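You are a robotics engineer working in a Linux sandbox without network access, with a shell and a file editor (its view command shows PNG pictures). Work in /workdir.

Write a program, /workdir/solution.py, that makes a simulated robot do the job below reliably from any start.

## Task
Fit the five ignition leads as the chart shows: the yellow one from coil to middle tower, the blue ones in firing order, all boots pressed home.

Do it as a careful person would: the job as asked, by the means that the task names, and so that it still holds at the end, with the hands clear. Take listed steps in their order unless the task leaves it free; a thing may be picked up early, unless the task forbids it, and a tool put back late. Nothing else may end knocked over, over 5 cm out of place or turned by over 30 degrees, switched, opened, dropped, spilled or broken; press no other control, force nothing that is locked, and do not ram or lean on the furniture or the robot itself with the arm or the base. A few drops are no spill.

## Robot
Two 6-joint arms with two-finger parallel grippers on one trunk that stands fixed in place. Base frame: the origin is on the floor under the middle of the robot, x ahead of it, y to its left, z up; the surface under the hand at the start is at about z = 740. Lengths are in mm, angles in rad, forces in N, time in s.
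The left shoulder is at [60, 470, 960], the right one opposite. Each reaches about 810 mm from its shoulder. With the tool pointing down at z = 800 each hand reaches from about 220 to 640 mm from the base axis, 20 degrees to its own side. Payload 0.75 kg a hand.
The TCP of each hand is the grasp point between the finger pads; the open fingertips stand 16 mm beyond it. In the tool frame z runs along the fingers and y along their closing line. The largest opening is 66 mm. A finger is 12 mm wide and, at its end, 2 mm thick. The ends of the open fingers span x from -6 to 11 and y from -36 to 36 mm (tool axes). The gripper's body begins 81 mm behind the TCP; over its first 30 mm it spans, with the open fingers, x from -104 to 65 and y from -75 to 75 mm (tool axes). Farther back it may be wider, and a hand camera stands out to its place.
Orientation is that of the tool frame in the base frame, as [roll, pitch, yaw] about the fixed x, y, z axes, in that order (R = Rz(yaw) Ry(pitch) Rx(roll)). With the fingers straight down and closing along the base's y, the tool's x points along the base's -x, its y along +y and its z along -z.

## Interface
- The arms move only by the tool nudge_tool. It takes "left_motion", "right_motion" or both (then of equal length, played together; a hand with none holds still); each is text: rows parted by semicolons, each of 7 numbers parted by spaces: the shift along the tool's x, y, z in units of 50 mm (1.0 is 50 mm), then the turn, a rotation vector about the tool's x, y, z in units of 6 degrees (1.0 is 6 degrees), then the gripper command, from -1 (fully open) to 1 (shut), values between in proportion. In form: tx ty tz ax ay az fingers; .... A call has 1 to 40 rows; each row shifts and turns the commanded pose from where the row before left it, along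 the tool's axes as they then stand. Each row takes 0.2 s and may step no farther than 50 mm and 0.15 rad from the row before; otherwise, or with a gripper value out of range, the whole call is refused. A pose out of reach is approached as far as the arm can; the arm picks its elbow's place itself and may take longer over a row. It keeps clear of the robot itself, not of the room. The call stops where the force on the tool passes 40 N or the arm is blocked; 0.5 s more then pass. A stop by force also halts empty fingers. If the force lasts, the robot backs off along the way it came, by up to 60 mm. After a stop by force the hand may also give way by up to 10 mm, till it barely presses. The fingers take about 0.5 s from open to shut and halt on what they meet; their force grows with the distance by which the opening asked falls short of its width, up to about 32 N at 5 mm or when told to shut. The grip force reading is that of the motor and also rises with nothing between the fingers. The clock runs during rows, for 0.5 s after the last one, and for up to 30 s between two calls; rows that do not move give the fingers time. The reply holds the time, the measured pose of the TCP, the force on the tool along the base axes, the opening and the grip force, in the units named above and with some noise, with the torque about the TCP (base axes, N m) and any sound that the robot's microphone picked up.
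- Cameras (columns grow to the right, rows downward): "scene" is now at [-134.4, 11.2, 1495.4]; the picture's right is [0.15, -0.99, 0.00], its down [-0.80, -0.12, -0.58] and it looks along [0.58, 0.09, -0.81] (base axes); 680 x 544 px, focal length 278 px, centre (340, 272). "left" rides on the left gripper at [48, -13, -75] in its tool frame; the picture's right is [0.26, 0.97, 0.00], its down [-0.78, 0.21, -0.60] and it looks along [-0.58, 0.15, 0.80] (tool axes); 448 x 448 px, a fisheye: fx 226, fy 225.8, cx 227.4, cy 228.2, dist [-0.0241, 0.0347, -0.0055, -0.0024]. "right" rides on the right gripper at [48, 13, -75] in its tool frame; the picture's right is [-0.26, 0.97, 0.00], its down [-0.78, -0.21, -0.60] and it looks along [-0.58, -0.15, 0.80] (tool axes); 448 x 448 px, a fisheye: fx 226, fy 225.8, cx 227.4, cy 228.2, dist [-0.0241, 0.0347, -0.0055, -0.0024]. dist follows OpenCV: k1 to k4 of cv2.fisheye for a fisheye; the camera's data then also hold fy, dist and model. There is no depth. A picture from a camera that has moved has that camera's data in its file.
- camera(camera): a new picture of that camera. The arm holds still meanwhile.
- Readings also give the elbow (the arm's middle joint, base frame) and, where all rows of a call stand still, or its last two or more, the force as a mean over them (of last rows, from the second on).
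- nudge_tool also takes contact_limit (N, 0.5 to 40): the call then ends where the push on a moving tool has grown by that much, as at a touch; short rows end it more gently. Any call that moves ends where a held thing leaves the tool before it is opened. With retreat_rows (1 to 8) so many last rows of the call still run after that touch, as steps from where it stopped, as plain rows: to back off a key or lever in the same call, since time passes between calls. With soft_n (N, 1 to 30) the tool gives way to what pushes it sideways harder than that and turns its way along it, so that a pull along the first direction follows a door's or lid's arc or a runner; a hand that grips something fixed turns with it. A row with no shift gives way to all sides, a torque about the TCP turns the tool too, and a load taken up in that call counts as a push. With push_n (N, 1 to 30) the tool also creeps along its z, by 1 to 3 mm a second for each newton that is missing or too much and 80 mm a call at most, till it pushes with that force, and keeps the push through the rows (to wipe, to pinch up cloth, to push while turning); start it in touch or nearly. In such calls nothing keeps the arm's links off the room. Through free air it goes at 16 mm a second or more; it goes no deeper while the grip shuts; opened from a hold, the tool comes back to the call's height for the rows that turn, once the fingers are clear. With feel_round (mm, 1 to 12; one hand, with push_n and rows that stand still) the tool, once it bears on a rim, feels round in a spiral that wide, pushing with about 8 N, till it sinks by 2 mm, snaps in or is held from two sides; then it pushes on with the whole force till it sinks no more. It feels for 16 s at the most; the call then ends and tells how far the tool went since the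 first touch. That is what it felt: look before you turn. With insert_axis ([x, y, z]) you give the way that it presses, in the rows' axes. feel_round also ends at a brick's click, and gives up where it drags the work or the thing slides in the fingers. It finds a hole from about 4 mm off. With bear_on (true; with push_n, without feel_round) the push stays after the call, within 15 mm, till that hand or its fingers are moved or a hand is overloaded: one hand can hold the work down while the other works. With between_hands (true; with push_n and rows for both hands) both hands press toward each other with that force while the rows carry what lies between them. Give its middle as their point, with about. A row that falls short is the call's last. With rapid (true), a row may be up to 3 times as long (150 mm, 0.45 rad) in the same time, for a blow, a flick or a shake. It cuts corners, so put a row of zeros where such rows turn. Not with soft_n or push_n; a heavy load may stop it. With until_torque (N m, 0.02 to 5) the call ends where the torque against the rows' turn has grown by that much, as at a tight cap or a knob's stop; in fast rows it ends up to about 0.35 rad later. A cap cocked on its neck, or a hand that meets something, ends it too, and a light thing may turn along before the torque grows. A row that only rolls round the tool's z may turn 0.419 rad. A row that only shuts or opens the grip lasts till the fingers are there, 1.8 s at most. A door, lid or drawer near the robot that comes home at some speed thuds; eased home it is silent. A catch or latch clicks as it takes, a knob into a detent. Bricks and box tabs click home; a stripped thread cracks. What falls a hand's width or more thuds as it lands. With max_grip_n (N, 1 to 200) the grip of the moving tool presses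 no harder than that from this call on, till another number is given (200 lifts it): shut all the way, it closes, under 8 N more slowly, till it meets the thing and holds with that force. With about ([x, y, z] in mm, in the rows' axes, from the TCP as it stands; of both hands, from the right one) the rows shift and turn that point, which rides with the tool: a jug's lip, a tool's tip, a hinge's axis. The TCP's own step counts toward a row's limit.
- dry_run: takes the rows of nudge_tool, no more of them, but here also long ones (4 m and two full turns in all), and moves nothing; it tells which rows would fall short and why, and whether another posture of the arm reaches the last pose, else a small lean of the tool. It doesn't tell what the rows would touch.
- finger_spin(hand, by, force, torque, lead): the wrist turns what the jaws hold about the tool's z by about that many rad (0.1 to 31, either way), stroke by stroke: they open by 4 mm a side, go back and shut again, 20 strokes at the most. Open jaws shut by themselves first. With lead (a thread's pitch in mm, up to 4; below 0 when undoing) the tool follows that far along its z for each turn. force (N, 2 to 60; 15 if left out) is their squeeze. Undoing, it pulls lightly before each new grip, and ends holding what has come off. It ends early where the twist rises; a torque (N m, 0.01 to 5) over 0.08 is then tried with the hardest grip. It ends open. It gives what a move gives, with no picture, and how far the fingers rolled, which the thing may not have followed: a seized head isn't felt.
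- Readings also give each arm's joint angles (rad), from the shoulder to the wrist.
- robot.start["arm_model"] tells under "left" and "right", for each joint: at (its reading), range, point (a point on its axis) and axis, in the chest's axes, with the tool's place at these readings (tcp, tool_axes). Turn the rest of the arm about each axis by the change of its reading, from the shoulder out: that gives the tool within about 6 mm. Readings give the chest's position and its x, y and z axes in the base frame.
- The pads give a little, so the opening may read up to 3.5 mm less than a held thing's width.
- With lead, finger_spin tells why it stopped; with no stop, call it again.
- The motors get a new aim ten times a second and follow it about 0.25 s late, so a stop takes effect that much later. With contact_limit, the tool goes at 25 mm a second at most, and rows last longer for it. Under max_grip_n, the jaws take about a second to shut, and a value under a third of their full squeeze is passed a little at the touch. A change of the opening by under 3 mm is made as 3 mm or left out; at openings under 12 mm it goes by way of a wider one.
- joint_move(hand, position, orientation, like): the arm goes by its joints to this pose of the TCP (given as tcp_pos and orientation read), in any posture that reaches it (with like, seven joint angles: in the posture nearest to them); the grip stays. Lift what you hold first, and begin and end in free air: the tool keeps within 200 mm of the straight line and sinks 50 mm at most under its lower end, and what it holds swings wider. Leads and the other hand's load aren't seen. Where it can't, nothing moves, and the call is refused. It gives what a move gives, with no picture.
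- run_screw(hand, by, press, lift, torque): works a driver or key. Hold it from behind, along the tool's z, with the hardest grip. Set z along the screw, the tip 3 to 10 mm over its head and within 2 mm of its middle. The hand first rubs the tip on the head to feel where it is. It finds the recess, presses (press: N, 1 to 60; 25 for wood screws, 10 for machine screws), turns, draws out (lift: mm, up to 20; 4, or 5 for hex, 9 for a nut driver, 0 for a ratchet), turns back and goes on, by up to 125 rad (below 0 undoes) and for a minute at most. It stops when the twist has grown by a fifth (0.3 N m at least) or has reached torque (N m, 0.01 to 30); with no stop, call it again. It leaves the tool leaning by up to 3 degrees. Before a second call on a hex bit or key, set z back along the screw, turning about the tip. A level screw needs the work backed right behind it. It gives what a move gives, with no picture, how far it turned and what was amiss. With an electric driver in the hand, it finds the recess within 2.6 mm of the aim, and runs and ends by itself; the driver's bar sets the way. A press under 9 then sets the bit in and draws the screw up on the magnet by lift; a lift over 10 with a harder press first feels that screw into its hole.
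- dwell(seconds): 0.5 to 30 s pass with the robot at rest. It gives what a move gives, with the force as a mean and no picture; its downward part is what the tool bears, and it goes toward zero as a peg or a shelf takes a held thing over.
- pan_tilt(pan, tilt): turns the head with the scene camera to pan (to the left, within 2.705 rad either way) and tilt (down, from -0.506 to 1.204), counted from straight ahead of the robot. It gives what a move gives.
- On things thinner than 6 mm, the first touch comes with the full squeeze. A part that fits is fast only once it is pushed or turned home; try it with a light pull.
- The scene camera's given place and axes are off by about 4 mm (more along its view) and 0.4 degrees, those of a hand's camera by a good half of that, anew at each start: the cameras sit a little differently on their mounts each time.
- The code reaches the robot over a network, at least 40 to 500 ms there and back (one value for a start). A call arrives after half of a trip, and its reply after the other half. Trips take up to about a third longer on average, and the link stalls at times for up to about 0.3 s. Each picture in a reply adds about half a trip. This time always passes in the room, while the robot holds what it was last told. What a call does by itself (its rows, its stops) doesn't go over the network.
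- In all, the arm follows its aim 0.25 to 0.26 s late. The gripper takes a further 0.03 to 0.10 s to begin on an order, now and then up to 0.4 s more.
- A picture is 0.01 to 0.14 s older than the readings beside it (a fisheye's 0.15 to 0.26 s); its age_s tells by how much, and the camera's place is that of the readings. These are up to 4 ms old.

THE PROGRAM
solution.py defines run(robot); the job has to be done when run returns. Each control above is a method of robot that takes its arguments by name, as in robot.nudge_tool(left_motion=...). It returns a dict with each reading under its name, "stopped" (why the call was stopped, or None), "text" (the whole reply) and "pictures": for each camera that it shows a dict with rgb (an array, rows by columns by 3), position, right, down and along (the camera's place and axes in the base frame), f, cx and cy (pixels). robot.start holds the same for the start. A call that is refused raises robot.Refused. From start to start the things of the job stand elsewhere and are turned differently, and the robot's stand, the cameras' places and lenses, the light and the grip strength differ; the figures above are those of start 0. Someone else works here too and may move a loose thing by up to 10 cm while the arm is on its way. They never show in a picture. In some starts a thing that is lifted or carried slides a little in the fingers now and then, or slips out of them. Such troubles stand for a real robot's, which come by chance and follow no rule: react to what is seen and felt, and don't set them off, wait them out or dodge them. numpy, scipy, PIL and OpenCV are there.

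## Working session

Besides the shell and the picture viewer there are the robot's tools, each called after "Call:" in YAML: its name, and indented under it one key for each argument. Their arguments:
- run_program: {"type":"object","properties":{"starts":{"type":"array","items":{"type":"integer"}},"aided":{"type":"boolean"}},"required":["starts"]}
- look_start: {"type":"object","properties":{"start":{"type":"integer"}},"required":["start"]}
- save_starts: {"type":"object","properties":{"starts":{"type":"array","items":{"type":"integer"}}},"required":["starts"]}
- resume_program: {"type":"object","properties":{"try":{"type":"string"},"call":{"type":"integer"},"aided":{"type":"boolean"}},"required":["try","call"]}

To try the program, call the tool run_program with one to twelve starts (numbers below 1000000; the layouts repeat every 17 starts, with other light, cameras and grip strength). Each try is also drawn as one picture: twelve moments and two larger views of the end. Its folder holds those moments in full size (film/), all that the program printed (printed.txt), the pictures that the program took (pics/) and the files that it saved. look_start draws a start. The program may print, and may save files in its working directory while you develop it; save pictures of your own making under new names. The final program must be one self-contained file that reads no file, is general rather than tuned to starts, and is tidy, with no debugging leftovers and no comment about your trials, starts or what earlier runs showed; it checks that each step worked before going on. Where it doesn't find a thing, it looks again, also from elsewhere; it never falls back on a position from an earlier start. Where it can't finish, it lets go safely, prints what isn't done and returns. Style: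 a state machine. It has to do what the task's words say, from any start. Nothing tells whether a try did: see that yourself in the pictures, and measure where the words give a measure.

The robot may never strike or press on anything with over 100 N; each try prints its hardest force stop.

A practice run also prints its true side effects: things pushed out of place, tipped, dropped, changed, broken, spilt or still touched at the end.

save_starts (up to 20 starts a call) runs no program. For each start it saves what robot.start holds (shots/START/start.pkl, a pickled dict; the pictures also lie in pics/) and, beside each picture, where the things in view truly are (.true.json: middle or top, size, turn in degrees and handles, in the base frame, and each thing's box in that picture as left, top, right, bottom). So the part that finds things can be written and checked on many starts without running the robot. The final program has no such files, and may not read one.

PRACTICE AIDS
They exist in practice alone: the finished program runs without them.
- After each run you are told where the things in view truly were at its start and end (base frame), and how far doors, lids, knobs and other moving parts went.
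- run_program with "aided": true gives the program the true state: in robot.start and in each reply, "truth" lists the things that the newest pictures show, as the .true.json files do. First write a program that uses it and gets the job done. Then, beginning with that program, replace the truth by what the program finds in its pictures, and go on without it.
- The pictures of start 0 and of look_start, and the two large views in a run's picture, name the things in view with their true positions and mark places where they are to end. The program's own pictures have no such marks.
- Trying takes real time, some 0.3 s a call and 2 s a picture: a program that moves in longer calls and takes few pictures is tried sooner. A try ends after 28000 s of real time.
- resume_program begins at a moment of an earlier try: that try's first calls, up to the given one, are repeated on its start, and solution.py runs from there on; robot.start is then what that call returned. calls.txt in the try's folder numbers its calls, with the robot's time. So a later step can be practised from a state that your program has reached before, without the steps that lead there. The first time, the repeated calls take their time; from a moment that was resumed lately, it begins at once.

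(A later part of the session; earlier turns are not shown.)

```bash
cd /workdir && cat parts/3_boots.py
```

```text
# ---------------------------------------------------------------- boots and leads

# For each kind of boot: the radius and length of its nose, of its body, and its whole length.
SHAPES = {'plug': (6.15, 28., 9.5, 28., 66.), 'tower': (3.95, 14., 8., 28., 52.)}
CABLES = {'lead 1': 500, 'lead 2': 420, 'lead 3': 420, 'lead 4': 330, 'coil lead': 240}
CABLE_WIDTH = 6.5


def colour_of(lead):
    return 'yellow' if lead == 'coil lead' else 'blue'


def tints(view):
    """How dark, how blue and how yellow each pixel is, from 0 to 1."""
    if not hasattr(view, 'tints'):
        r, g, b = np.moveaxis(cv2.GaussianBlur(view.rgb, (0, 0), .5), -1, 0)
        bright = np.maximum(r, b)
        view.tints = {'dark': ramp(bright, 100, 50),
                      'blue': ramp((b - r) / (b + r + 20), .14, .36) * ramp(b, 40, 70),
                      'yellow': ramp((g - b) / (g + b + 20), .22, .38) * ramp(r, 35, 65)}
    return view.tints


class Boot:
    """A boot of a kind on a cable of a colour, with the place of its tip and the way that points."""

    def __init__(self, kind, colour, tip, axis, likeness=0.):
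        self.kind, self.colour, self.likeness = kind, colour, likeness
        self.tip, self.axis = np.array(tip, float), unit(axis)
        self.nose_radius, self.nose, self.radius, self.body, self.length = SHAPES[kind]

    def at(self, depth):
        """The point on the axis so far behind the tip."""
        return self.tip - np.multiply.outer(depth, self.axis)

    @property
    def waist(self):
        """Where the fingers take it."""
        return self.at(self.nose + self.body / 2 + 1)

    def placed(self, place, axes):
        """The boot in the base frame, if its pose is given in the frame of a tool."""
        return Boot(self.kind, self.colour, place + axes @ self.tip, axes @ self.axis, self.likeness)

    def relative_to(self, place, axes):
        return self.placed(-place @ axes, axes.T)

    def probes(self):
        """Where a picture should show what, as (tint, weight, rows of depth and side offset); the body first."""
        body = self.nose + self.body * np.array([.15, .4, .65, .9])
        nose = self.nose * np.array([.2, .45, .7])
        cable = self.length + np.array([4, 10, 16])
        beside = np.r_[grid(body, [-self.radius - 4, self.radius + 4]),
                       grid(nose[:2], [-self.nose_radius - 4, self.nose_radius + 4])]
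        brass = self.kind == 'tower'
        return (('dark', .35, grid(body, self.radius * np.array([-.65, 0, .65]))),
                ('dark', .1, grid([self.length - 6], [0])),
                ('yellow' if brass else 'dark', .25, grid(nose, self.nose_radius * np.array([-.35, .35]))),
                ('dark', -.35, beside),
                ('dark', -.2, grid([-5, 3 if brass else -8], [0])),
                (self.colour, .5, grid(cable, [0])),
                (self.colour, -.2, grid(cable, [-9, 9])))

    def likenesses(self, view, tips, axis):
        """How well such a boot matches the picture with its tip at each of the places; 1 at best."""
        side = unit(np.cross(axis, tips - view.place))[:, None]
        score, rubber = -.2, None
        for tint, weight, rows in self.probes():
            pixels = view.pixels(tips[:, None] - rows[:, :1] * axis + rows[:, 1:] * side)
            value = read_pixels(tints(view)[tint], pixels)
            if rubber is None:
                rubber = read_pixels(view.level, pixels).mean(1, keepdims=True)
            elif tint == 'dark' and weight < 0:     # a dark ground does no harm if the boot is darker still
                value *= ramp(read_pixels(view.level, pixels) - rubber, .65, .2)
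            score = score + weight * value.mean(1)
        return score

    def cover(self, view):
        """The share of the body's place in the picture that rubber or cable fills."""
        rows, side = self.probes()[0][2], unit(np.cross(self.axis, self.tip - view.place))
        points = self.at(rows[:, 0]) + rows[:, 1:] * side / 2
        return np.max([view.sample(image, points) for image in tints(view).values()], axis=0).mean()

    def search(self, views, shifts, axes):
        """The best match among the given shifts of the waist and ways of pointing."""
        best = None
        for axis in axes:
            tips = self.waist + shifts + norm(self.tip - self.waist) * axis
            score = np.mean([self.likenesses(view, tips, axis) for view in views], axis=0)
            if best is None or score.max() > best.likeness:
                best = Boot(self.kind, self.colour, tips[score.argmax()], axis, score.max())
        return best

    def outline(self, eye):
        """Points on the outline as seen from eye, its outward normals, and which of them are rubber."""
        gap = across(self.tip - eye, self.axis)
        away, side = unit(gap), unit(np.cross(self.axis, gap))
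        slant = (self.at(self.nose) - eye) @ self.axis / norm(gap)
        near = -1 if slant > 0 else 1
        brass = self.kind == 'tower'
        bare = self.nose - 1.5 - max(slant, 0) * self.radius
        flanks = [(s, self.nose_radius, not brass) for s in np.linspace(4, max(bare, 5), 5)]
        flanks += [(s, self.radius, True) for s in self.nose + np.linspace(2, self.body - 2, 12)]
        flanks += [(self.length - s, 4 + .13 * s, True) for s in (1.5, 3, 4.5)]
        rims = [(self.nose, self.radius, True, near * np.array([.35, .5, .62]), 1),
                (self.length, 4., True, -np.array([.85, 1]), -1)]
        rims.append((.5, self.nose_radius - (1.7 if brass else .7), not brass, near * np.array([.6, .8, .95]), 1))
        marks = []
        for sign in (-1, 1):
            for s, radius, rubber in flanks:
                lean = radius / norm(gap)
                out = sign * np.sqrt(1 - lean ** 2) * side - lean * away
                marks.append((self.at(s) + radius * out, out, rubber))
            for s, radius, rubber, cosines, way in rims:
                for c in cosines:
                    out = c * away + sign * np.sqrt(1 - c * c) * side
                    point = self.at(s) + radius * out
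                    normal = unit(np.cross(np.cross(self.axis, out), point - eye))
                    marks.append((point, normal * np.sign(normal @ self.axis) * way, rubber))
        return [np.array(column) for column in zip(*marks)]

    def edges(self, view, reach):
        """The outline with, for each point, how far out the picture's edge lies (mm) and its weight."""
        points, normals, rubber = self.outline(view.place)
        pitch = norm(points - view.place, axis=1) / view.focal[0]
        steps = np.arange(-reach - 2.5, reach + 2.6, .25)
        probes = points[:, None] + (pitch[:, None] * normals)[:, None] * steps[:, None]
        rgb = view.sample(view.rgb, probes)
        inside = np.where(rubber[:, None], view.sample(tints(view)['dark'], probes), 1)
        rise = norm(rgb[:, 14:-6] - rgb[:, 6:-14], axis=2) * inside[:, :-20]
        steps = steps[10:-10]
        peak = (rise * np.exp(-.5 * (steps / reach) ** 2)).argmax(1)
        close = np.abs(steps - steps[peak, None]) < 1.1
        strength = (rise * close).max(1)
        share = np.maximum(rise - .75 * strength[:, None], 0) * close + 1e-9
        shift = share @ steps / share.sum(1)
        weight = ramp(strength, 15, 60) * view.sees(points) * (np.abs(shift) < reach - .4) * np.where(rubber, 1, .6)
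        if view.gripping:
            weight *= np.abs(points[:, 0] - 2) > 8.5
        return points, normals, shift * pitch, weight / pitch

    def agreement(self, view):
        """The share of the outline that lies on edges in the picture; its ends count most."""
        points, normals, shift, weight = self.edges(view, 2)
        worth = 1 + 2 * np.abs(normals @ self.axis)
        hit = np.minimum(weight * norm(points - view.place, axis=1) / view.focal[0] / .6, 1) * np.exp(-(shift / .6) ** 2)
        return hit @ worth / worth.sum()

    def fit(self, views, pins=(), loose=10., steady=1.):
        """Draws the pose onto the edges in the views; it is taken to be within loose (mm) and steady (rad).

        Each pin is (depth, normal, level, tolerance): that point of the axis lies about in that plane.
        """
        boot = Boot(self.kind, self.colour, self.tip, self.axis)
        pins = [*pins, *((depth, normal, self.at(depth) @ normal, loose)
                         for depth in (0, self.length) for normal in np.eye(3))]
        for reach in (5, 5, 4, 3, 2.5, 2, 2):
            rows, misses = [], []
            for view in views:
                points, normals, shift, weight = boot.edges(view, reach)
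                weight = weight / .5 / np.sqrt(1 + (shift * weight / (.3 * reach)) ** 2)
                rows.append(np.c_[normals, np.cross(points - boot.tip, normals)] * weight[:, None])
                misses.append(shift * weight)
            for depth, normal, level, tolerance in pins:
                rows.append(np.r_[normal, np.cross(-depth * boot.axis, normal)][None] / tolerance)
                misses.append([(level - boot.at(depth) @ normal) / tolerance])
            rows.append(np.eye(6)[3:] / steady)
            misses.append(np.cross(boot.axis, self.axis) / steady)
            step = np.linalg.lstsq(np.concatenate(rows), np.concatenate(misses), rcond=None)[0]
            boot.tip, boot.axis = boot.tip + step[:3], turn(step[3:]) @ boot.axis
        boot.likeness = np.mean([boot.likenesses(view, boot.tip[None], boot.axis) for view in views])
        return boot


def find_held(boot, view):
    """Measures a boot between the fingers, where it may have slid or swivelled; all in the tool's frame."""
    fits = [(boot.agreement(view) + .06, boot)]
    for slide, swivel in grid([0, -4, 4, -8, 8], [0, -.2, .2]):
        axis = about_y(swivel) @ boot.axis
        guess = Boot(boot.kind, boot.colour, boot.waist + slide * boot.axis + norm(boot.tip - boot.waist) * axis, axis)
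        guess = guess.fit([view], [(s, LEFT, 0, 1.5) for s in (boot.nose, boot.length)], loose=2)
        fits.append((guess.agreement(view) - .04 * bool(slide or swivel), guess))
    agreement, boot = max(fits, key=lambda fit: fit[0])
    return Boot(boot.kind, boot.colour, boot.tip, boot.axis, agreement)


def find_lying(boot, views, table, reach):
    """Looks for a boot on the table within reach of where it is thought to lie."""
    steps = np.arange(-reach, reach + 1, 1.5)
    way = np.arctan2(boot.axis[1], boot.axis[0])
    found = boot.search(views, grid(steps, steps, [table + boot.radius - boot.waist[2]]),
                        [heading(way + rad(a)) for a in range(-24, 25, 6)])
    return found.fit(views, [(s, UP, table + boot.radius + .3, 1.) for s in (boot.nose, boot.nose + boot.body)])


class TableMap:
    """The boots and cables that a picture of the scene shows on the table."""

    PITCH = 2.5

    def __init__(self, view, engine):
        self.view = view
        before = engine.at(grid(np.arange(-250, -80, 10), np.arange(-250, 450, 10), [TABLE]))
        r, g, b = np.moveaxis(view.rgb / np.median(view.sample(view.rgb, before), axis=0), -1, 0)
        view.tints = {'dark': ramp(np.maximum(r, b), .68, .3), 'blue': ramp(b - r, .12, .55),
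                      'yellow': ramp(g - b, .1, .4)}
        xs, ys = np.arange(190, engine.state[0] + 80, self.PITCH), np.arange(-640, 640, self.PITCH)
        self.cells = grid(xs, ys, [engine.table + 6]).reshape(len(xs), len(ys), 3)
        x, y, _ = np.moveaxis((self.cells - engine.state[:3]) @ engine.axes, -1, 0)
        bare = (x < BLOCKS[0, 0, 0]) | (y > BLOCKS[0, 1, 1] + 5) | (y < BLOCKS[0, 0, 1] - np.maximum(x, 0) - 15)
        self.maps = {name: view.sample(image, self.cells) * bare for name, image in view.tints.items()}
        wood = view.sample(ramp(r, .6, .8) * ramp(np.abs(b - r), .3, .2), self.cells - 6 * UP)
        self.ys, self.edge = ys, xs[(cv2.blur(wood, (81, 1)) > .5).argmax(0)]
        self.boots = [boot for boot in self.find_boots() if self.margin(boot.waist) > -25]

    def margin(self, place):
        """How far a place is from the table's front edge."""
        return place[0] - np.interp(place[1], self.ys, self.edge)

    def at_edge(self, boot):
        return min(self.margin(boot.tip), self.margin(boot.at(boot.length))) < 25

    def landing(self, boot):
        """The boot as it should lie: along the table and farther in, with as little in the way as may be."""
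        margins = np.arange(65, 150, 5)
        places = boot.waist + np.outer(margins - self.margin(boot.waist), AHEAD)
        patches = places[:, None] + grid(np.arange(-18, 19, 3), np.arange(-40, 41, 5), [-4])
        clutter = np.max([self.view.sample(image, patches) for image in self.view.tints.values()], axis=0).mean(1)
        place, axis = places[(clutter + margins / 1000).argmin()], np.copysign(1, boot.axis[1]) * LEFT
        return Boot(boot.kind, boot.colour, place + norm(boot.tip - boot.waist) * axis, axis)

    def find_boots(self):
        """What each dark blot may be, the likeliest first."""
        dark = cv2.GaussianBlur(self.maps['dark'], (0, 0), 2.5)
        peaks = (dark == cv2.dilate(dark, np.ones((7, 7)))) & (dark > cv2.blur(dark, (21, 21)) + .25)
        steps = np.arange(-10, 11, 2.)
        boots = []
        for place in self.cells[peaks]:
            readings = []
            for kind, colour in (('plug', 'blue'), ('tower', 'blue'), ('tower', 'yellow')):
                boot = Boot(kind, colour, place, AHEAD)
                boot = boot.search([self.view], place + 3 * UP - boot.waist + grid(steps, steps, [0]),
                                   [heading(a) for a in rad(np.arange(0, 360, 7.5))])
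                boot.likeness += .12 * (kind == 'tower')      # from afar the brass hardly shows
                readings.append(boot)
            best = max(boot.likeness for boot in readings)
            boots += [boot for boot in readings if boot.likeness > max(.62, best - .06)]
        return sorted(boots, key=lambda boot: -boot.likeness)

    def cables(self, colour, starts, ends):
        """For each start and end boot, the length of the cable between them and how unlikely it is."""
        seen = np.maximum(self.maps[colour], .6 * self.maps['dark'])
        bare = (1 - cv2.dilate(seen, np.ones((2, 2)))).ravel() ** 2
        index = np.arange(seen.size).reshape(seen.shape)
        links = [(index[1:-1, 1:-1].ravel(), np.roll(index, step, (0, 1))[1:-1, 1:-1].ravel(), norm(step))
                 for step in ((0, 1), (1, 0), (1, 1), (1, -1))]
        a, b = (np.concatenate([link[k] for link in links]) for k in (0, 1))
        cost = np.concatenate([size * (1 + 6 * (bare[i] + bare[j])) for i, j, size in links])
        graph = coo_matrix((cost, (a, b)), (seen.size, seen.size))
        cells = self.cells.reshape(-1, 3)

        def root(boot):
            return norm(cells - boot.at(boot.length + 8), axis=1).argmin()

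        lengths, doubts = np.zeros((2, len(starts), len(ends)))
        for i, start in enumerate(starts):
            before = dijkstra(graph, directed=False, indices=root(start), return_predecessors=True)[1]
            for j, end in enumerate(ends):
                route = [root(end)]
                while before[route[-1]] >= 0:
                    route.append(before[route[-1]])
                line = cells[np.array(route)[np.linspace(0, len(route) - 1, len(route) // 10 + 2).astype(int)]]
                ways = np.r_[[-end.axis], unit(np.diff(line, axis=0)), [start.axis]]
                lengths[i, j] = norm(np.diff(line, axis=0), axis=1).sum() + 16
                doubts[i, j] = bare[route].sum() / 4 + (norm(np.diff(ways, axis=0), axis=1) ** 2).sum() * 2
        return lengths, doubts

    def ends_of(self, lead, loose):
        """The boots that may belong to a lead, as (chance, boot), when the loose leads are known."""
        if lead == 'coil lead':
            return [(1., boot) for boot in self.boots if boot.colour == 'yellow']
        due = [CABLES[name] for name in loose if name != 'coil lead']
        plugs, towers = ([boot for boot in self.boots if (boot.kind, boot.colour) == (kind, 'blue')][:len(due) + 1]
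                         for kind in ('plug', 'tower'))
        lengths, doubts = self.cables('blue', plugs, towers)
        size = len(due) + 1
        misfit = np.full((len(due), size, size), 14.)
        misfit[:, :len(plugs), :len(towers)] = np.minimum(
            3 * np.log1p(((lengths - np.array(due)[:, None, None]) / 15) ** 2) + doubts, 16)
        picks = np.array(list(itertools.permutations(range(size), len(due))))
        total = sum(misfit[k][np.ix_(picks[:, k], picks[:, k])] for k in range(len(due)))
        chance = np.exp(total.min() - total)
        chance /= chance.sum()
        owned = picks[:, np.equal(due, CABLES[lead])]
        return [(chance.sum(1 - side) @ (owned == k).any(1), boot)
                for side, boots in enumerate((plugs, towers)) for k, boot in enumerate(boots)]


def crowding(view, boot):
    """How much of other boots and cables lies where the fingers have to come down: 0 to 1."""
    side = np.cross(UP, boot.axis)
    spots = grid(np.arange(-7, 8, 2.), (boot.radius + np.array([4., 7, 10])))
    points = boot.waist - 4 * UP + spots[:, :1] * boot.axis + np.multiply.outer([-1, 1], spots[:, 1:] * side)
    return np.max([view.sample(image, points) for image in tints(view).values()], axis=0).mean(1).max()
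```

```bash
cd /workdir && cat parts/4_arms.py
```

```text
# ---------------------------------------------------------------- arms and motion

STIFFNESS = np.array([100, 200, 250, 40, 120, 25.])     # N m per rad of each joint
SHARED_LAG = np.array([.4, 0, .3, .5, .4, .5])          # how much one way's lag tells of the other's
DEAD = rad(.07)                                         # a joint is not moved by less
DECK = 180, 833                                         # the front edge and the top of the robot's own deck


class Setback(Exception):
    """A step did not work out."""


class Arm:
    """One arm: its calibration, its motors' friction and what it was last told."""

    def __init__(self, side, start):
        self.side = side
        self.sign = 1 if side == 'left' else -1
        self.chain = Chain(start['arm_model'][side], np.array(start['chest position']))
        self.offset = np.zeros(6)
        self.mount_error = np.zeros(6)
        self.lag = rad([[.12, 1.5, .4, .45, .2, -.1], [-.18, -.55, -.45, .2, -.1, -.25]])
        self.way = np.zeros(6, int)
        self.opening = 66.
        self.held = None        # the boot in the fingers, in the tool's frame
        self.held_width = 0.    # the opening when it was taken
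        self.read(start)
        self.aim = self.q.copy()
        place, axes = self.chain.pose(self.q)
        camera = View(start['pictures'][side])
        self.mount = (camera.place - place) @ axes, axes.T @ camera.axes

    def read(self, reply):
        axes = Rotation.from_euler('xyz', reply[self.side + '_orientation']).as_matrix()
        self.q = self.chain.joints(np.array(reply[self.side + '_tcp_pos']), axes)
        self.width = reply[self.side + '_gripper_width']

    def pose(self, q=None):
        """The true place and axes of the tool."""
        return self.chain.pose((self.q if q is None else q) + self.offset)

    def joints(self, place, axes):
        return self.chain.joints(place, axes) - self.offset

    def slack(self, place, axes):
        return self.chain.slack(self.joints(place, axes))

    def radial(self, place):
        """The azimuth from the shoulder to a place."""
        x, y, _ = place - self.chain.shoulder
        return np.arctan2(y, x)

    def outward(self, place):
        """An azimuth for the fingers at a place that keeps the wrist well bent."""
        return self.radial(place) + self.sign * rad(28)

    def holding(self, tip, azimuth, axis=-UP):
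        """The tool's pose that holds its boot with the tip at a place, pointing down or along an axis."""
        side = unit(across(LEFT, self.held.axis))
        axes = grip_axes(axis, heading(azimuth), 0) @ np.array([self.held.axis, side, np.cross(self.held.axis, side)])
        return tip - axes @ self.held.tip, axes

    def boot(self):
        """The held boot in the base frame."""
        return self.held.placed(*self.pose())

    @property
    def has_cable(self):
        """Whether the fingers hold the cable behind the boot instead of the boot."""
        return self.held_width < 10

    def holds_well(self):
        """Whether the grip is still as it has to be for pressing the boot home."""
        return (abs(self.width - self.held_width) < 2.5
                and (self.has_cable or -7 < self.held.waist[0] < 14 and rad(17) < np.arcsin(self.held.axis[2]) < rad(50)))

    def hull(self, place, axes):
        """Points on the outside of the gripper, short of its fingertips."""
        points = np.r_[grid([-8, 8], [-27, 27], [-35]), grid([-18, 18], [-36, 36], [-65]),
                       grid([-25, 25], [-75, -38, 0, 38, 75], [-81, -111]),
                       grid([53, 77], -13 * self.sign + np.array([-12, 12]), [-68, -92]),
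                       grid([-104], [-23, 23], [-90]), grid([-112], [-23, 23], [-118]), grid([-65], [-23, 23], [-100]),
                       grid([-30, 30], [-30, 30], [-160, -215])]
        return place + points @ axes.T

    def room(self, place, axes, engine):
        """How far the gripper is from the engine, and from the robot's deck both truly and as its motors tell."""
        hull = self.hull(place, axes)
        both = np.r_[hull, self.hull(*self.chain.pose(self.joints(place, axes)))]
        return min(engine.clearance(hull).min(), (both[:, ::2] - DECK).max(1).min())

    def camera_pose(self, q):
        place, axes = self.pose(q)
        return (place + axes @ (self.mount[0] + self.mount_error[:3]),
                axes @ turn(self.mount_error[3:]) @ self.mount[1])

    def posture_of(self, view):
        """The joints that a fresh picture's own camera data stand for."""
        axes = view.axes @ self.mount[1].T
        return self.chain.joints(view.place - axes @ self.mount[0], axes)

    def path(self, place, axes, speed=1., start=None):
        """Postures, one a row, that take the tool straight to a pose, easing in and out."""
        start = self.q if start is None else start
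        end = self.joints(place, axes)
        if self.chain.slack(end) < 0:
            raise Setback(f'a pose is out of the {self.side} arm\'s reach')
        origin, postures = self.pose(start)[0], []
        for t in np.linspace(0, 1, 25):
            q = start + (end - start) * t
            for _ in range(4):
                point = self.pose(q)[0]
                levers = self.chain.levers(q + self.offset, point)[:, :3]
                miss = origin + (place - origin) * t - point
                q[:3] += np.linalg.solve(levers.T @ levers + 400 * np.eye(3), levers.T @ miss)
            postures.append(q)
        steps = [max(norm(place - origin) / 24 / 28, np.abs(b - a).max() / .1,
                     norm(turn_vector(self.pose(a)[1].T @ self.pose(b)[1])) / .095)
                 for a, b in zip(postures, postures[1:])]
        length = np.r_[0, np.cumsum(np.array(steps) / speed + 1e-9)]
        rows = int(length[-1] + min(3, length[-1])) + 1
        pace = np.minimum(np.minimum(np.arange(rows), np.arange(rows)[::-1]) + 1, 4)
        marks = np.cumsum(pace) / pace.sum() * length[-1]
        return list(np.array([np.interp(marks, length, joint) for joint in np.transpose(postures)]).T)

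    def lead(self, path):
        """Motor aims for a path: each joint is led by the lag that friction gives it that way."""
        held, aim, aims = self.q, self.aim, []
        self.driven = np.zeros(6, bool)
        for q in path:
            moves = np.abs(q - held) > DEAD
            self.way = np.where(moves, q > held, self.way)
            self.driven |= moves
            held = np.where(moves, q, held)
            aim = np.where(moves, q - self.lag[self.way, range(6)], aim)
            aims.append(aim)
        return aims

    def bearing(self, q, force):
        """The motor aim for a posture in which the tool presses with a force.

        Joints that need not move are aimed at the middle of their friction, so that they stay put.
        """
        share = ramp(q - self.q, -3 * DEAD, 3 * DEAD)
        bend = self.chain.levers(q + self.offset, self.pose(q)[0]).T @ force / 1000 / STIFFNESS
        return q + bend - (1 - share) * self.lag[0] - share * self.lag[1]

    def learn_lag(self):
        """Draws the lags toward what the last free move showed."""
        used = self.way, range(6)
        surprise = np.clip(self.q - self.aim - self.lag[used], -rad(1), rad(1)) * self.driven
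        self.lag[used] += .55 * surprise
        self.lag[1 - self.way, range(6)] += SHARED_LAG * surprise
        self.lag = np.clip(self.lag, -rad(2), rad(3.2))

    def fill(self, aims):
        """The aims with rows put in between wherever a step would be too long."""
        filled = [self.aim]
        for aim in aims:
            last = filled[-1]
            (p, a), (r, b) = self.chain.pose(last), self.chain.pose(aim)
            parts = int(max(norm(r - p) / 46, norm(turn_vector(a.T @ b)) / .14)) + 1
            filled += [last + (aim - last) * (k + 1) / parts for k in range(parts)]
        return filled[1:]

    def rows(self, aims):
        """The text of the rows that lead through the aims."""
        rows = []
        for last, aim in zip([self.aim, *aims], aims):
            (p, a), (r, b) = self.chain.pose(last), self.chain.pose(aim)
            row = [*(r - p) @ a / 50, *turn_vector(a.T @ b) / rad(6), 1 - self.opening / 33]
            rows.append(' '.join(f'{value:.5f}' for value in row))
        return '; '.join(rows)


class Rig:
    """The robot with both arms, their cameras and their calibration against the engine."""

    def __init__(self, robot):
        self.robot = robot
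        self.left, self.right = self.arms = Arm('left', robot.start), Arm('right', robot.start)
        self.engine = None
        self.sightings = []
        self.clicked = False    # the boot in hand has been heard to go home
        self.popped = False     # another one has been heard to come loose

    def other(self, arm):
        return self.right if arm is self.left else self.left

    def call(self, control, **arguments):
        """Works one of the robot's controls and takes in the readings and sounds of its reply."""
        try:
            reply = getattr(self.robot, control)(**arguments)
        except self.robot.Refused as refusal:
            raise Setback(str(refusal)) from None
        for arm in self.arms:
            if arm.side + '_tcp_pos' in reply:
                arm.read(reply)
        for sound in re.findall('snap|click|pop', ' '.join(re.findall('heard.*', reply['text']))):
            self.popped |= sound == 'pop' and not self.clicked
            self.clicked = sound != 'pop'
        return reply

    def send(self, aims, rest=0):
        """Plays motor aims, a list for each arm that moves, and then rests for some rows."""
        aims = {arm: arm.fill(path) or [arm.aim] for arm, path in aims.items()}
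        count = max(map(len, aims.values())) + rest
        for first in range(0, count, 40):
            chunk = {arm: [path[min(k, len(path) - 1)] for k in range(first, min(first + 40, count))]
                     for arm, path in aims.items()}
            reply = self.call('nudge_tool', **{arm.side + '_motion': arm.rows(chunk[arm]) for arm in chunk})
            stop = reply['stopped'] or 'approached as far' in reply['text'] and 'an arm fell short'
            for arm in chunk:
                arm.aim = arm.q.copy() if stop else chunk[arm][-1]
            if stop:
                raise Setback(stop)

    def follow(self, paths, rest=0):
        """Takes the arms along paths through free air, in step with each other."""
        beats = np.linspace(0, 1, max(map(len, paths.values())) + 1)[1:]
        self.send({arm: arm.lead(np.transpose([np.interp(beats, np.linspace(0, 1, len(path) + 1), joint)
                                               for joint in np.transpose([arm.q, *path])]))
                   for arm, path in paths.items()}, rest)
        for arm in paths:
            arm.learn_lag()

    def move(self, arm, place, axes, speed=1., rest=0):
        self.follow({arm: arm.path(place, axes, speed)}, rest)

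    def settle(self, arm, place, axes, within=.8):
        """Moves to a pose and makes up for friction till the tool is within so many mm of it."""
        for _ in range(6):
            self.move(arm, place, axes, .6, rest=1)
            if norm(arm.pose()[0] - place) < within:
                return

    def nudge(self, arm, place, axes, force=(0, 0, 0)):
        """A short move that may meet something, bearing on it with a force; gives the TCP's place."""
        q = arm.joints(place, axes)
        aim = arm.bearing(q, force) if any(force) else arm.lead([q])[0]
        self.send({arm: [(arm.aim + aim) / 2, aim]}, rest=1)
        return arm.pose()[0]

    def relax(self, arm, force=(0, 0, 0)):
        """Takes the push off an arm, down to a force."""
        aim = arm.bearing(arm.q, force)
        self.send({arm: [(arm.aim + aim) / 2, aim]}, rest=1)

    def back_off(self, arm, shift):
        """Shifts the tool clear of something; straight up where the arm does not reach that far."""
        place, axes = arm.pose()
        for way in (shift, shift / 2, 40 * UP):
            if arm.slack(place + way, axes) > .02:
                return self.move(arm, place + way, axes, .5)

    def jaws(self, arm, opening):
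        arm.opening = opening
        self.send({arm: []}, rest=3)

    def scene(self):
        return View(self.call('camera', camera='scene')['pictures']['scene'])

    def look(self, arm):
        """A picture from a hand's camera, with the camera's true place and axes."""
        view = View(self.call('camera', camera=arm.side)['pictures'][arm.side])
        view.posture = arm.posture_of(view)
        view.place, view.axes = arm.camera_pose(view.posture)
        return view

    def calibrate(self, arm, view, widely=False):
        """Adds the marks in a view to the calibration and corrects the view; gives the rays to them."""
        for reach in ((None, 6, 3) if widely else (4,)):
            rays = self.engine.sight(view, reach) if reach else self.engine.sight_widely(view)
            if len(rays) < (3 if widely else 1):
                return {}
            self.adjust(self.sightings + [(arm, view.posture, rays)])
            view.place, view.axes = arm.camera_pose(view.posture)
        self.sightings.append((arm, view.posture, rays))
        return rays

    def adjust(self, sightings):
        """Fits the engine's place and the arms' joint offsets and camera mounts to the sightings."""
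        spread = np.r_[30, 30, 1.5, rad(3), np.tile(np.r_[rad([1, .5, .5, 3, 3, 3]), [2] * 3, rad([.3] * 3)], 2)]
        centre = np.r_[self.engine.state[:2], 0, self.engine.state[3], np.zeros(24)]
        data = [(arm, posture, np.array([MARKS[name][1] for name in rays]), np.array(list(rays.values())),
                 np.array([[200 if MARKS[name][0] == 'bolt' else 450] for name in rays]))
                for arm, posture, rays in sightings]

        def misses(scaled):
            values = centre + scaled * spread
            self.engine.state = values[:4]
            for arm, own in zip(self.arms, values[4:].reshape(2, 12)):
                arm.offset, arm.mount_error = own[:6], own[6:]
            out = [scaled]
            for arm, posture, marks, rays, weight in data:
                place, axes = arm.camera_pose(posture)
                miss = (unit(self.engine.at(marks) - place) @ axes - rays) * weight
                out.append((miss / (1 + (miss ** 2).sum(1, keepdims=True) / 4) ** .25).ravel())
            return np.concatenate(out)

        now = np.r_[self.engine.state, np.concatenate([np.r_[arm.offset, arm.mount_error] for arm in self.arms])]
        misses(least_squares(misses, (now - centre) / spread, max_nfev=12, ftol=1e-4).x)
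```

```bash
cd /workdir && sed -n 1,330p parts/5_job.py
```

```text
# ---------------------------------------------------------------- the job

# The far towers come first, then the middle one, then the near ones: the fingers come from the near side.
ORDER = ('lead 1', 'lead 3', 'coil lead', 'lead 2', 'lead 4')
DIP = rad(33)           # how far the fingers lean toward the tip of a boot that they take
CABLE_DIP = rad(10)     # the same for a hand that takes the cable behind the boot
LEAN = rad(35)          # how far the upper boot of a hanging lead leans toward the other hand
# For each kind of lower boot: how far to the side it then hangs, and how much of the cable the arch takes up.
ARCHES = {('tower', 'blue'): (140, 100), ('plug', 'blue'): (115, 90), ('tower', 'yellow'): (167, 143)}
PUSHES = (4, 9, 13, 17, 21, 24, 27, 30)
PATIENCE = 30           # so many setbacks end the attempt
# Views of the engine for each arm: the TCP in the engine's frame, the azimuth and the dip in degrees.
SURVEY = {'left': (((-120, 270, 1000), -10, 80), ((-55, 330, 905), -5, 60), ((-30, 225, 895), -15, 42),
                   ((-20, 430, 910), -75, 65), ((-190, 230, 890), -15, 58)),
          'right': (((-95, 50, 980), 20, 80), ((-45, 0, 920), 5, 62), ((-25, 0, 895), -8, 42),
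                    ((-50, -150, 930), 70, 70), ((-190, 20, 890), 5, 58))}
INSPECTION = {'left': (((-160, 240, 950), -10, 38),),
              'right': (((-160, 40, 950), 5, 38), ((-150, -80, 950), -5, 38))}


def holes_of(lead):
    """The hole that is filled first, by the right hand, and the other one."""
    return ('middle tower', 'coil') if lead == 'coil lead' else (f'tower {lead[-1]}', f'plug {lead[-1]}')


class Job:
    """The state machine: each state is a method that gives the next one."""

    def __init__(self, robot):
        self.rig = Rig(robot)
        self.left, self.right = self.rig.arms
        self.seated = []        # the holes in which a boot has clicked home
        self.surveyed = False
        self.holder = None      # the arm that lifts the lead
        self.target = None      # the boot that it is to take
        self.landing = None     # where that is set down again, if it only has to come away from the edge
        self.tried = []         # where a boot was reached for without its lead being lifted
        self.setbacks = 0
        self.strikes = 0        # setbacks since a boot was last picked up or seated
        self.pans = itertools.cycle((0, .4, -.4))

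    @property
    def engine(self):
        return self.rig.engine

    @property
    def todo(self):
        return [lead for lead in ORDER if not set(holes_of(lead)).issubset(self.seated)]

    @property
    def lead(self):
        return self.todo[0]

    @property
    def plugged(self):
        """The hole in which the present lead sits with one end, if any."""
        return next((hole for hole in holes_of(self.lead) if hole in self.seated), None)

    @property
    def busy(self):
        """The arms that hold a boot."""
        return [arm for arm in self.rig.arms if arm.held]

    @property
    def lane(self):
        """The x of the line before the engine over which leads are handled."""
        return min(self.engine.state[0] - 150, 380)

    def run(self):
        state = self.survey
        while state:
            try:
                state = state()
            except Setback as trouble:
                print(f'{state.__name__}: {trouble}')
                self.setbacks += 1
                self.strikes += 1
                state = self.recover if self.setbacks < PATIENCE else self.give_up

    # ------------------------------------------------------------ finding the engine

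    def park(self, *arms):
        self.rig.follow({arm: arm.path(np.array([300, 380 * arm.sign, 1050.]), facing(0, rad(90))) for arm in arms})

    def look_elsewhere(self, trouble):
        """Turns the head for the next look, and gives the setback to be raised."""
        self.rig.call('pan_tilt', pan=next(self.pans), tilt=.92)
        return Setback(trouble)

    def within_reach(self, arm, local, azimuth, dip):
        """A pose given in the engine's frame and in degrees, drawn toward the shoulder as far as need be."""
        place, axes = self.engine.at(local), facing(rad(azimuth), rad(dip))
        for _ in range(40):
            if arm.slack(place, axes) < .1:
                place = place - 10 * heading(arm.radial(place))
        return place, axes

    def survey(self):
        """Finds the engine, and calibrates each arm against it."""
        rig = self.rig
        self.park(*rig.arms)
        rig.engine, rig.sightings = Engine.find(rig.scene()), []
        if rig.engine is None:
            raise self.look_elsewhere('the engine is not in sight')
        for arm in rig.arms:
            marks = 0
            for k, pose in enumerate(SURVEY[arm.side]):
                rig.move(arm, *self.within_reach(arm, *pose), rest=1)
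                marks += len(rig.calibrate(arm, rig.look(arm), widely=k < 2))
            self.park(arm)
            if marks < 18:
                raise self.look_elsewhere(f'the {arm.side} hand found too few marks on the engine')
        self.surveyed = True
        return self.choose

    def table_map(self):
        """The table in a new picture of the scene, lined up with the engine as the hands found it."""
        view = self.rig.scene()
        seen = Engine.find(view)
        if seen and norm(seen.at(0 * UP) - self.engine.at(0 * UP)) < 35:
            middle, twist = 150 * LEFT, self.engine.axes @ seen.axes.T
            view.place, view.axes = self.engine.at(middle) + twist @ (view.place - seen.at(middle)), twist @ view.axes
        return TableMap(view, self.engine)

    # ------------------------------------------------------------ from the table into both hands

    def pick_pose(self, boot, tilt, roll):
        """The pose for a boot on the table: the fingers lean toward its tip, and the gripper away from the robot."""
        axes = grip_axes(unit(across(boot.axis, UP)), about_y(roll) @ -UP, tilt)
        return boot.waist - axes @ (2, 0, 10 + 12 * np.tan(roll)), axes

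    def pick_slant(self, arm, boot):
        """The best tilt and roll with which an arm can take a boot off the table; None if it cannot."""
        for roll, tilt in rad(grid([0, 7, 14, 20, 26], [32, 26, 18, 8, -5, -20])):
            place, axes = self.pick_pose(boot, tilt, roll)
            if (min(arm.slack(place + height * UP, axes) for height in (-5, 60, 120)) > .08
                    and arm.room(place, axes, self.engine) > 10):
                return tilt, roll
        return None

    def owner(self, boot, arm):
        """The arm on whose side a boot belongs, if the given arm has it."""
        return arm if boot.colour == 'yellow' else self.left if boot.kind == 'plug' else self.right

    def tries_at(self, boot):
        return sum(norm(boot.waist - place) < 25 for place in self.tried)

    def choose(self):
        """Decides which boot is picked up, and by which hand: one at the table's edge, or else one of the next lead."""
        self.park(*self.rig.arms)
        if self.rig.popped:
            return self.press_again
        if not self.todo:
            return self.inspect
        if self.plugged:
            return self.unplug
        table = self.table_map()
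        urgent = [(2., boot) for boot in table.boots if table.at_edge(boot) and self.tries_at(boot) < 2]
        options = []
        for chance, boot in urgent + table.ends_of(self.lead, self.todo):
            for arm in self.rig.arms:
                slant = self.pick_slant(arm, boot)
                if slant:
                    tilt, roll = slant
                    own = self.owner(boot, arm) is arm
                    stays = tilt > rad(22) and not roll and not (arm is self.left and self.passes_on())
                    worth = 4 * chance + boot.likeness + 2 * own + .7 * stays + .5 * tilt - roll
                    worth -= 2 * crowding(table.view, boot) + 1.5 * self.tries_at(boot)
                    too_near = chance > 1 or roll > rad(10) and self.tries_at(boot) < 2
                    landing = table.landing(boot) if too_near else None
                    if not landing or self.pick_slant(arm, landing):
                        options.append((worth, arm, boot, landing))
        if not options:
            raise self.look_elsewhere(f'no boot of {self.lead} is in sight and in reach')
        _, self.holder, self.target, self.landing = max(options, key=lambda option: option[0])
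        return self.pick

    def pick(self):
        """Takes the chosen boot off the table."""
        rig, arm, boot = self.rig, self.holder, self.target
        slant = self.pick_slant(arm, boot)
        self.tried.append(boot.waist)
        arm.opening = 66
        for height, reach in ((120, 30), (60, 6)):
            place, axes = self.pick_pose(boot, *slant)
            rig.move(arm, place + height * UP, axes, rest=1)
            boot = find_lying(boot, [rig.look(arm)], self.engine.table, reach)
            slant = self.pick_slant(arm, boot)
            if boot.likeness < .72 or not slant:
                raise Setback('the boot is not where it was seen')
        place, axes = self.pick_pose(boot, *slant)
        arm.opening = 2 * boot.radius + 15 - 14 * slant[1]
        rig.move(arm, place + 20 * UP, axes, .6)
        rig.settle(arm, place + 8 * UP, axes, 1.2)
        for height in range(5, -9, -2):
            above = rig.nudge(arm, place + height * UP, axes)[2] - place[2]
            if height + 1.6 < above < 2.5 or height + 5 < above < 5:
                break
        if above > 5:
            raise Setback('the fingers do not get down to the table')
        self.grip(arm, boot)
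        self.strikes = 0
        if self.landing:
            return self.draw_in
        rig.move(arm, place + 70 * UP, axes, .5)
        self.tried.pop()
        return self.hang

    def draw_in(self):
        """Sets a boot down again away from the table's edge, keeping it low."""
        arm = self.holder
        self.rig.back_off(arm, 8 * AHEAD + 25 * UP)
        place, axes = self.pick_pose(self.landing, *self.pick_slant(arm, self.landing))
        for height in (30, 8):
            self.rig.move(arm, place + height * UP, axes, .4)
        self.let_go(arm)
        return self.choose

    def grip(self, arm, boot, by_cable=False):
        """Shuts the fingers on a boot, or on its cable, and checks what they hold."""
        self.rig.jaws(arm, 0)
        width = arm.width
        if not -4.5 < width - (CABLE_WIDTH if by_cable else 2 * boot.radius) < 1.5:
            arm.held = None
            self.rig.jaws(arm, 2 * boot.radius + 15)
            raise Setback(f'the {arm.side} fingers shut to {width} mm, so not on the lead')
        boot = boot.relative_to(*arm.pose())
        arm.held = Boot(boot.kind, boot.colour, across(boot.tip, LEFT), across(boot.axis, LEFT))
        arm.held_width = width

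    def let_go(self, arm):
        """Opens the fingers and draws them back."""
        boot, arm.held = arm.held, None
        self.rig.jaws(arm, 2 * boot.radius + 13)
        self.rig.back_off(arm, -60 * arm.pose()[1][:, 2])

    def passes_on(self):
        """Whether the left hand cannot reach the lead's second hole, and has to pass that end on."""
        return self.lead == 'coil lead' or self.approach(self.left, holes_of(self.lead)[1]) is None

    def dangle(self):
        """The holder's pose for letting the lead arch toward the other hand, and how the lower boot then hangs."""
        arm, length = self.holder, CABLES[self.lead]
        way = -arm.sign * LEFT
        kind = 'plug' if (arm.held.kind, arm.held.colour) == ('tower', 'blue') else 'tower'
        reach, lost = ARCHES[kind, arm.held.colour]
        root = np.array([self.lane, 0, self.engine.table + 140]) + (180 - .45 * length) * way
        lower = Boot(kind, arm.held.colour, root, .4 * np.exp((240 - length) / 90) * way - UP)
        lower.tip = lower.at(-lower.length)
        root = root - reach * way + (length - lost) * UP
        axis = -np.sin(LEAN) * way - np.cos(LEAN) * UP
        return *arm.holding(root + arm.held.length * axis, arm.outward(root), axis), lower

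    def lift(self, arm):
        """Lifts the lead by one end till it hangs free.

        The boot stays level till its cable leads the right way, so that this passes under the gripper.
        """
        self.holder = arm
        place, axes, _ = self.dangle()
        if norm(arm.pose()[0] - place) > 30:
            way_up = np.array([place[0] - 50, place[1] + 60 * arm.sign, max(place[2] - 200, 940)])
            self.rig.move(arm, way_up, grip_axes(arm.sign * LEFT, AHEAD - 2 * UP, rad(15)), .7)
        self.rig.move(arm, place, axes, .3)

    def hang(self):
        if self.owner(self.holder.held, self.holder) is not self.holder:
            return self.lay_down
        self.lift(self.holder)
        return self.catch

    def watch(self, arm, boot, reach):
        """Looks for a hanging boot within reach of a place till it is still; gives it and the last picture."""
        steps = np.linspace(-reach, reach, 37)
        shifts = grid(steps, steps, steps[5:-5])
        last = None
        for _ in range(12):
            view = self.rig.look(arm)
            ways = [turn(lean * unit(boot.waist - view.place)) @ boot.axis for lean in rad([0, -12, 12, -24, 24])]
            found = boot.search([view], shifts, ways).fit([view], steady=rad(5))
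            if found.likeness < .5 or last and norm(view.pixels(found.waist) - view.pixels(last.waist)) < 1.5:
                break
            last = found
            self.rig.call('dwell', seconds=.7)
        return found, view

    def find_hanging(self, arm, boot, azimuth, reach):
        """Locates a boot that hangs in the air by two clear views of it; None if there are none."""
        rig, axes, views = self.rig, facing(azimuth, DIP), []
        steps = np.arange(-18, 18.1, 1.5)
        arm.opening = 66
        for aside, above in ((0, 25), (20, 0), (-20, 0), (35, 45), (-35, 45)):
            stand = about_z(azimuth) @ (-45 if views else -80, aside * arm.sign, above)
            rig.move(arm, boot.waist + stand, axes, .6 if views else 1, rest=1)
            if views:
                pair = [views[0], rig.look(arm)]
                found = boot.search(pair, grid(steps, steps, steps / 2), [boot.axis]).fit(pair, steady=rad(2))
                if found.likeness > .75:
                    return found
            else:
                found, view = self.watch(arm, boot, reach)
                if found.likeness > .72:
                    boot, views = found, [view]
        return None

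    def take(self, arm, boot, azimuth, by_cable=False):
        """Takes an upright boot from the side; or its cable, so that the other hand can take the boot."""
        axes = grip_axes(boot.axis, heading(azimuth), CABLE_DIP if by_cable else DIP)
        place = boot.at(boot.length + 28) if by_cable else boot.waist - axes @ (2, 0, 5)
        arm.opening = 2 * boot.radius + 16
        self.rig.move(arm, place - 35 * heading(azimuth), axes, .6)
        self.rig.settle(arm, place, axes, 1.2)
        self.grip(arm, boot, by_cable)

    def catch(self):
        """The free hand takes the lower end."""
        arm, lower = self.rig.other(self.holder), self.dangle()[2]
        azimuth = arm.outward(lower.tip)
        boot = self.find_hanging(arm, lower, azimuth, 50)
        if boot is None:
            self.strikes += 1
            raise Setback('no boot hangs where the length of the lead would put it')
        self.take(arm, boot, azimuth, by_cable=arm is self.left and self.passes_on())
        if self.holder.held.axis[2] < np.sin(rad(22)) or self.holder is self.left and self.passes_on():
            return self.turn_over
        return self.carry

    def let_hang(self, arm):
        """Of two hands that hold the lead, this one brings its end to where it would hang, and lets go."""
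        self.holder = self.rig.other(arm)
```

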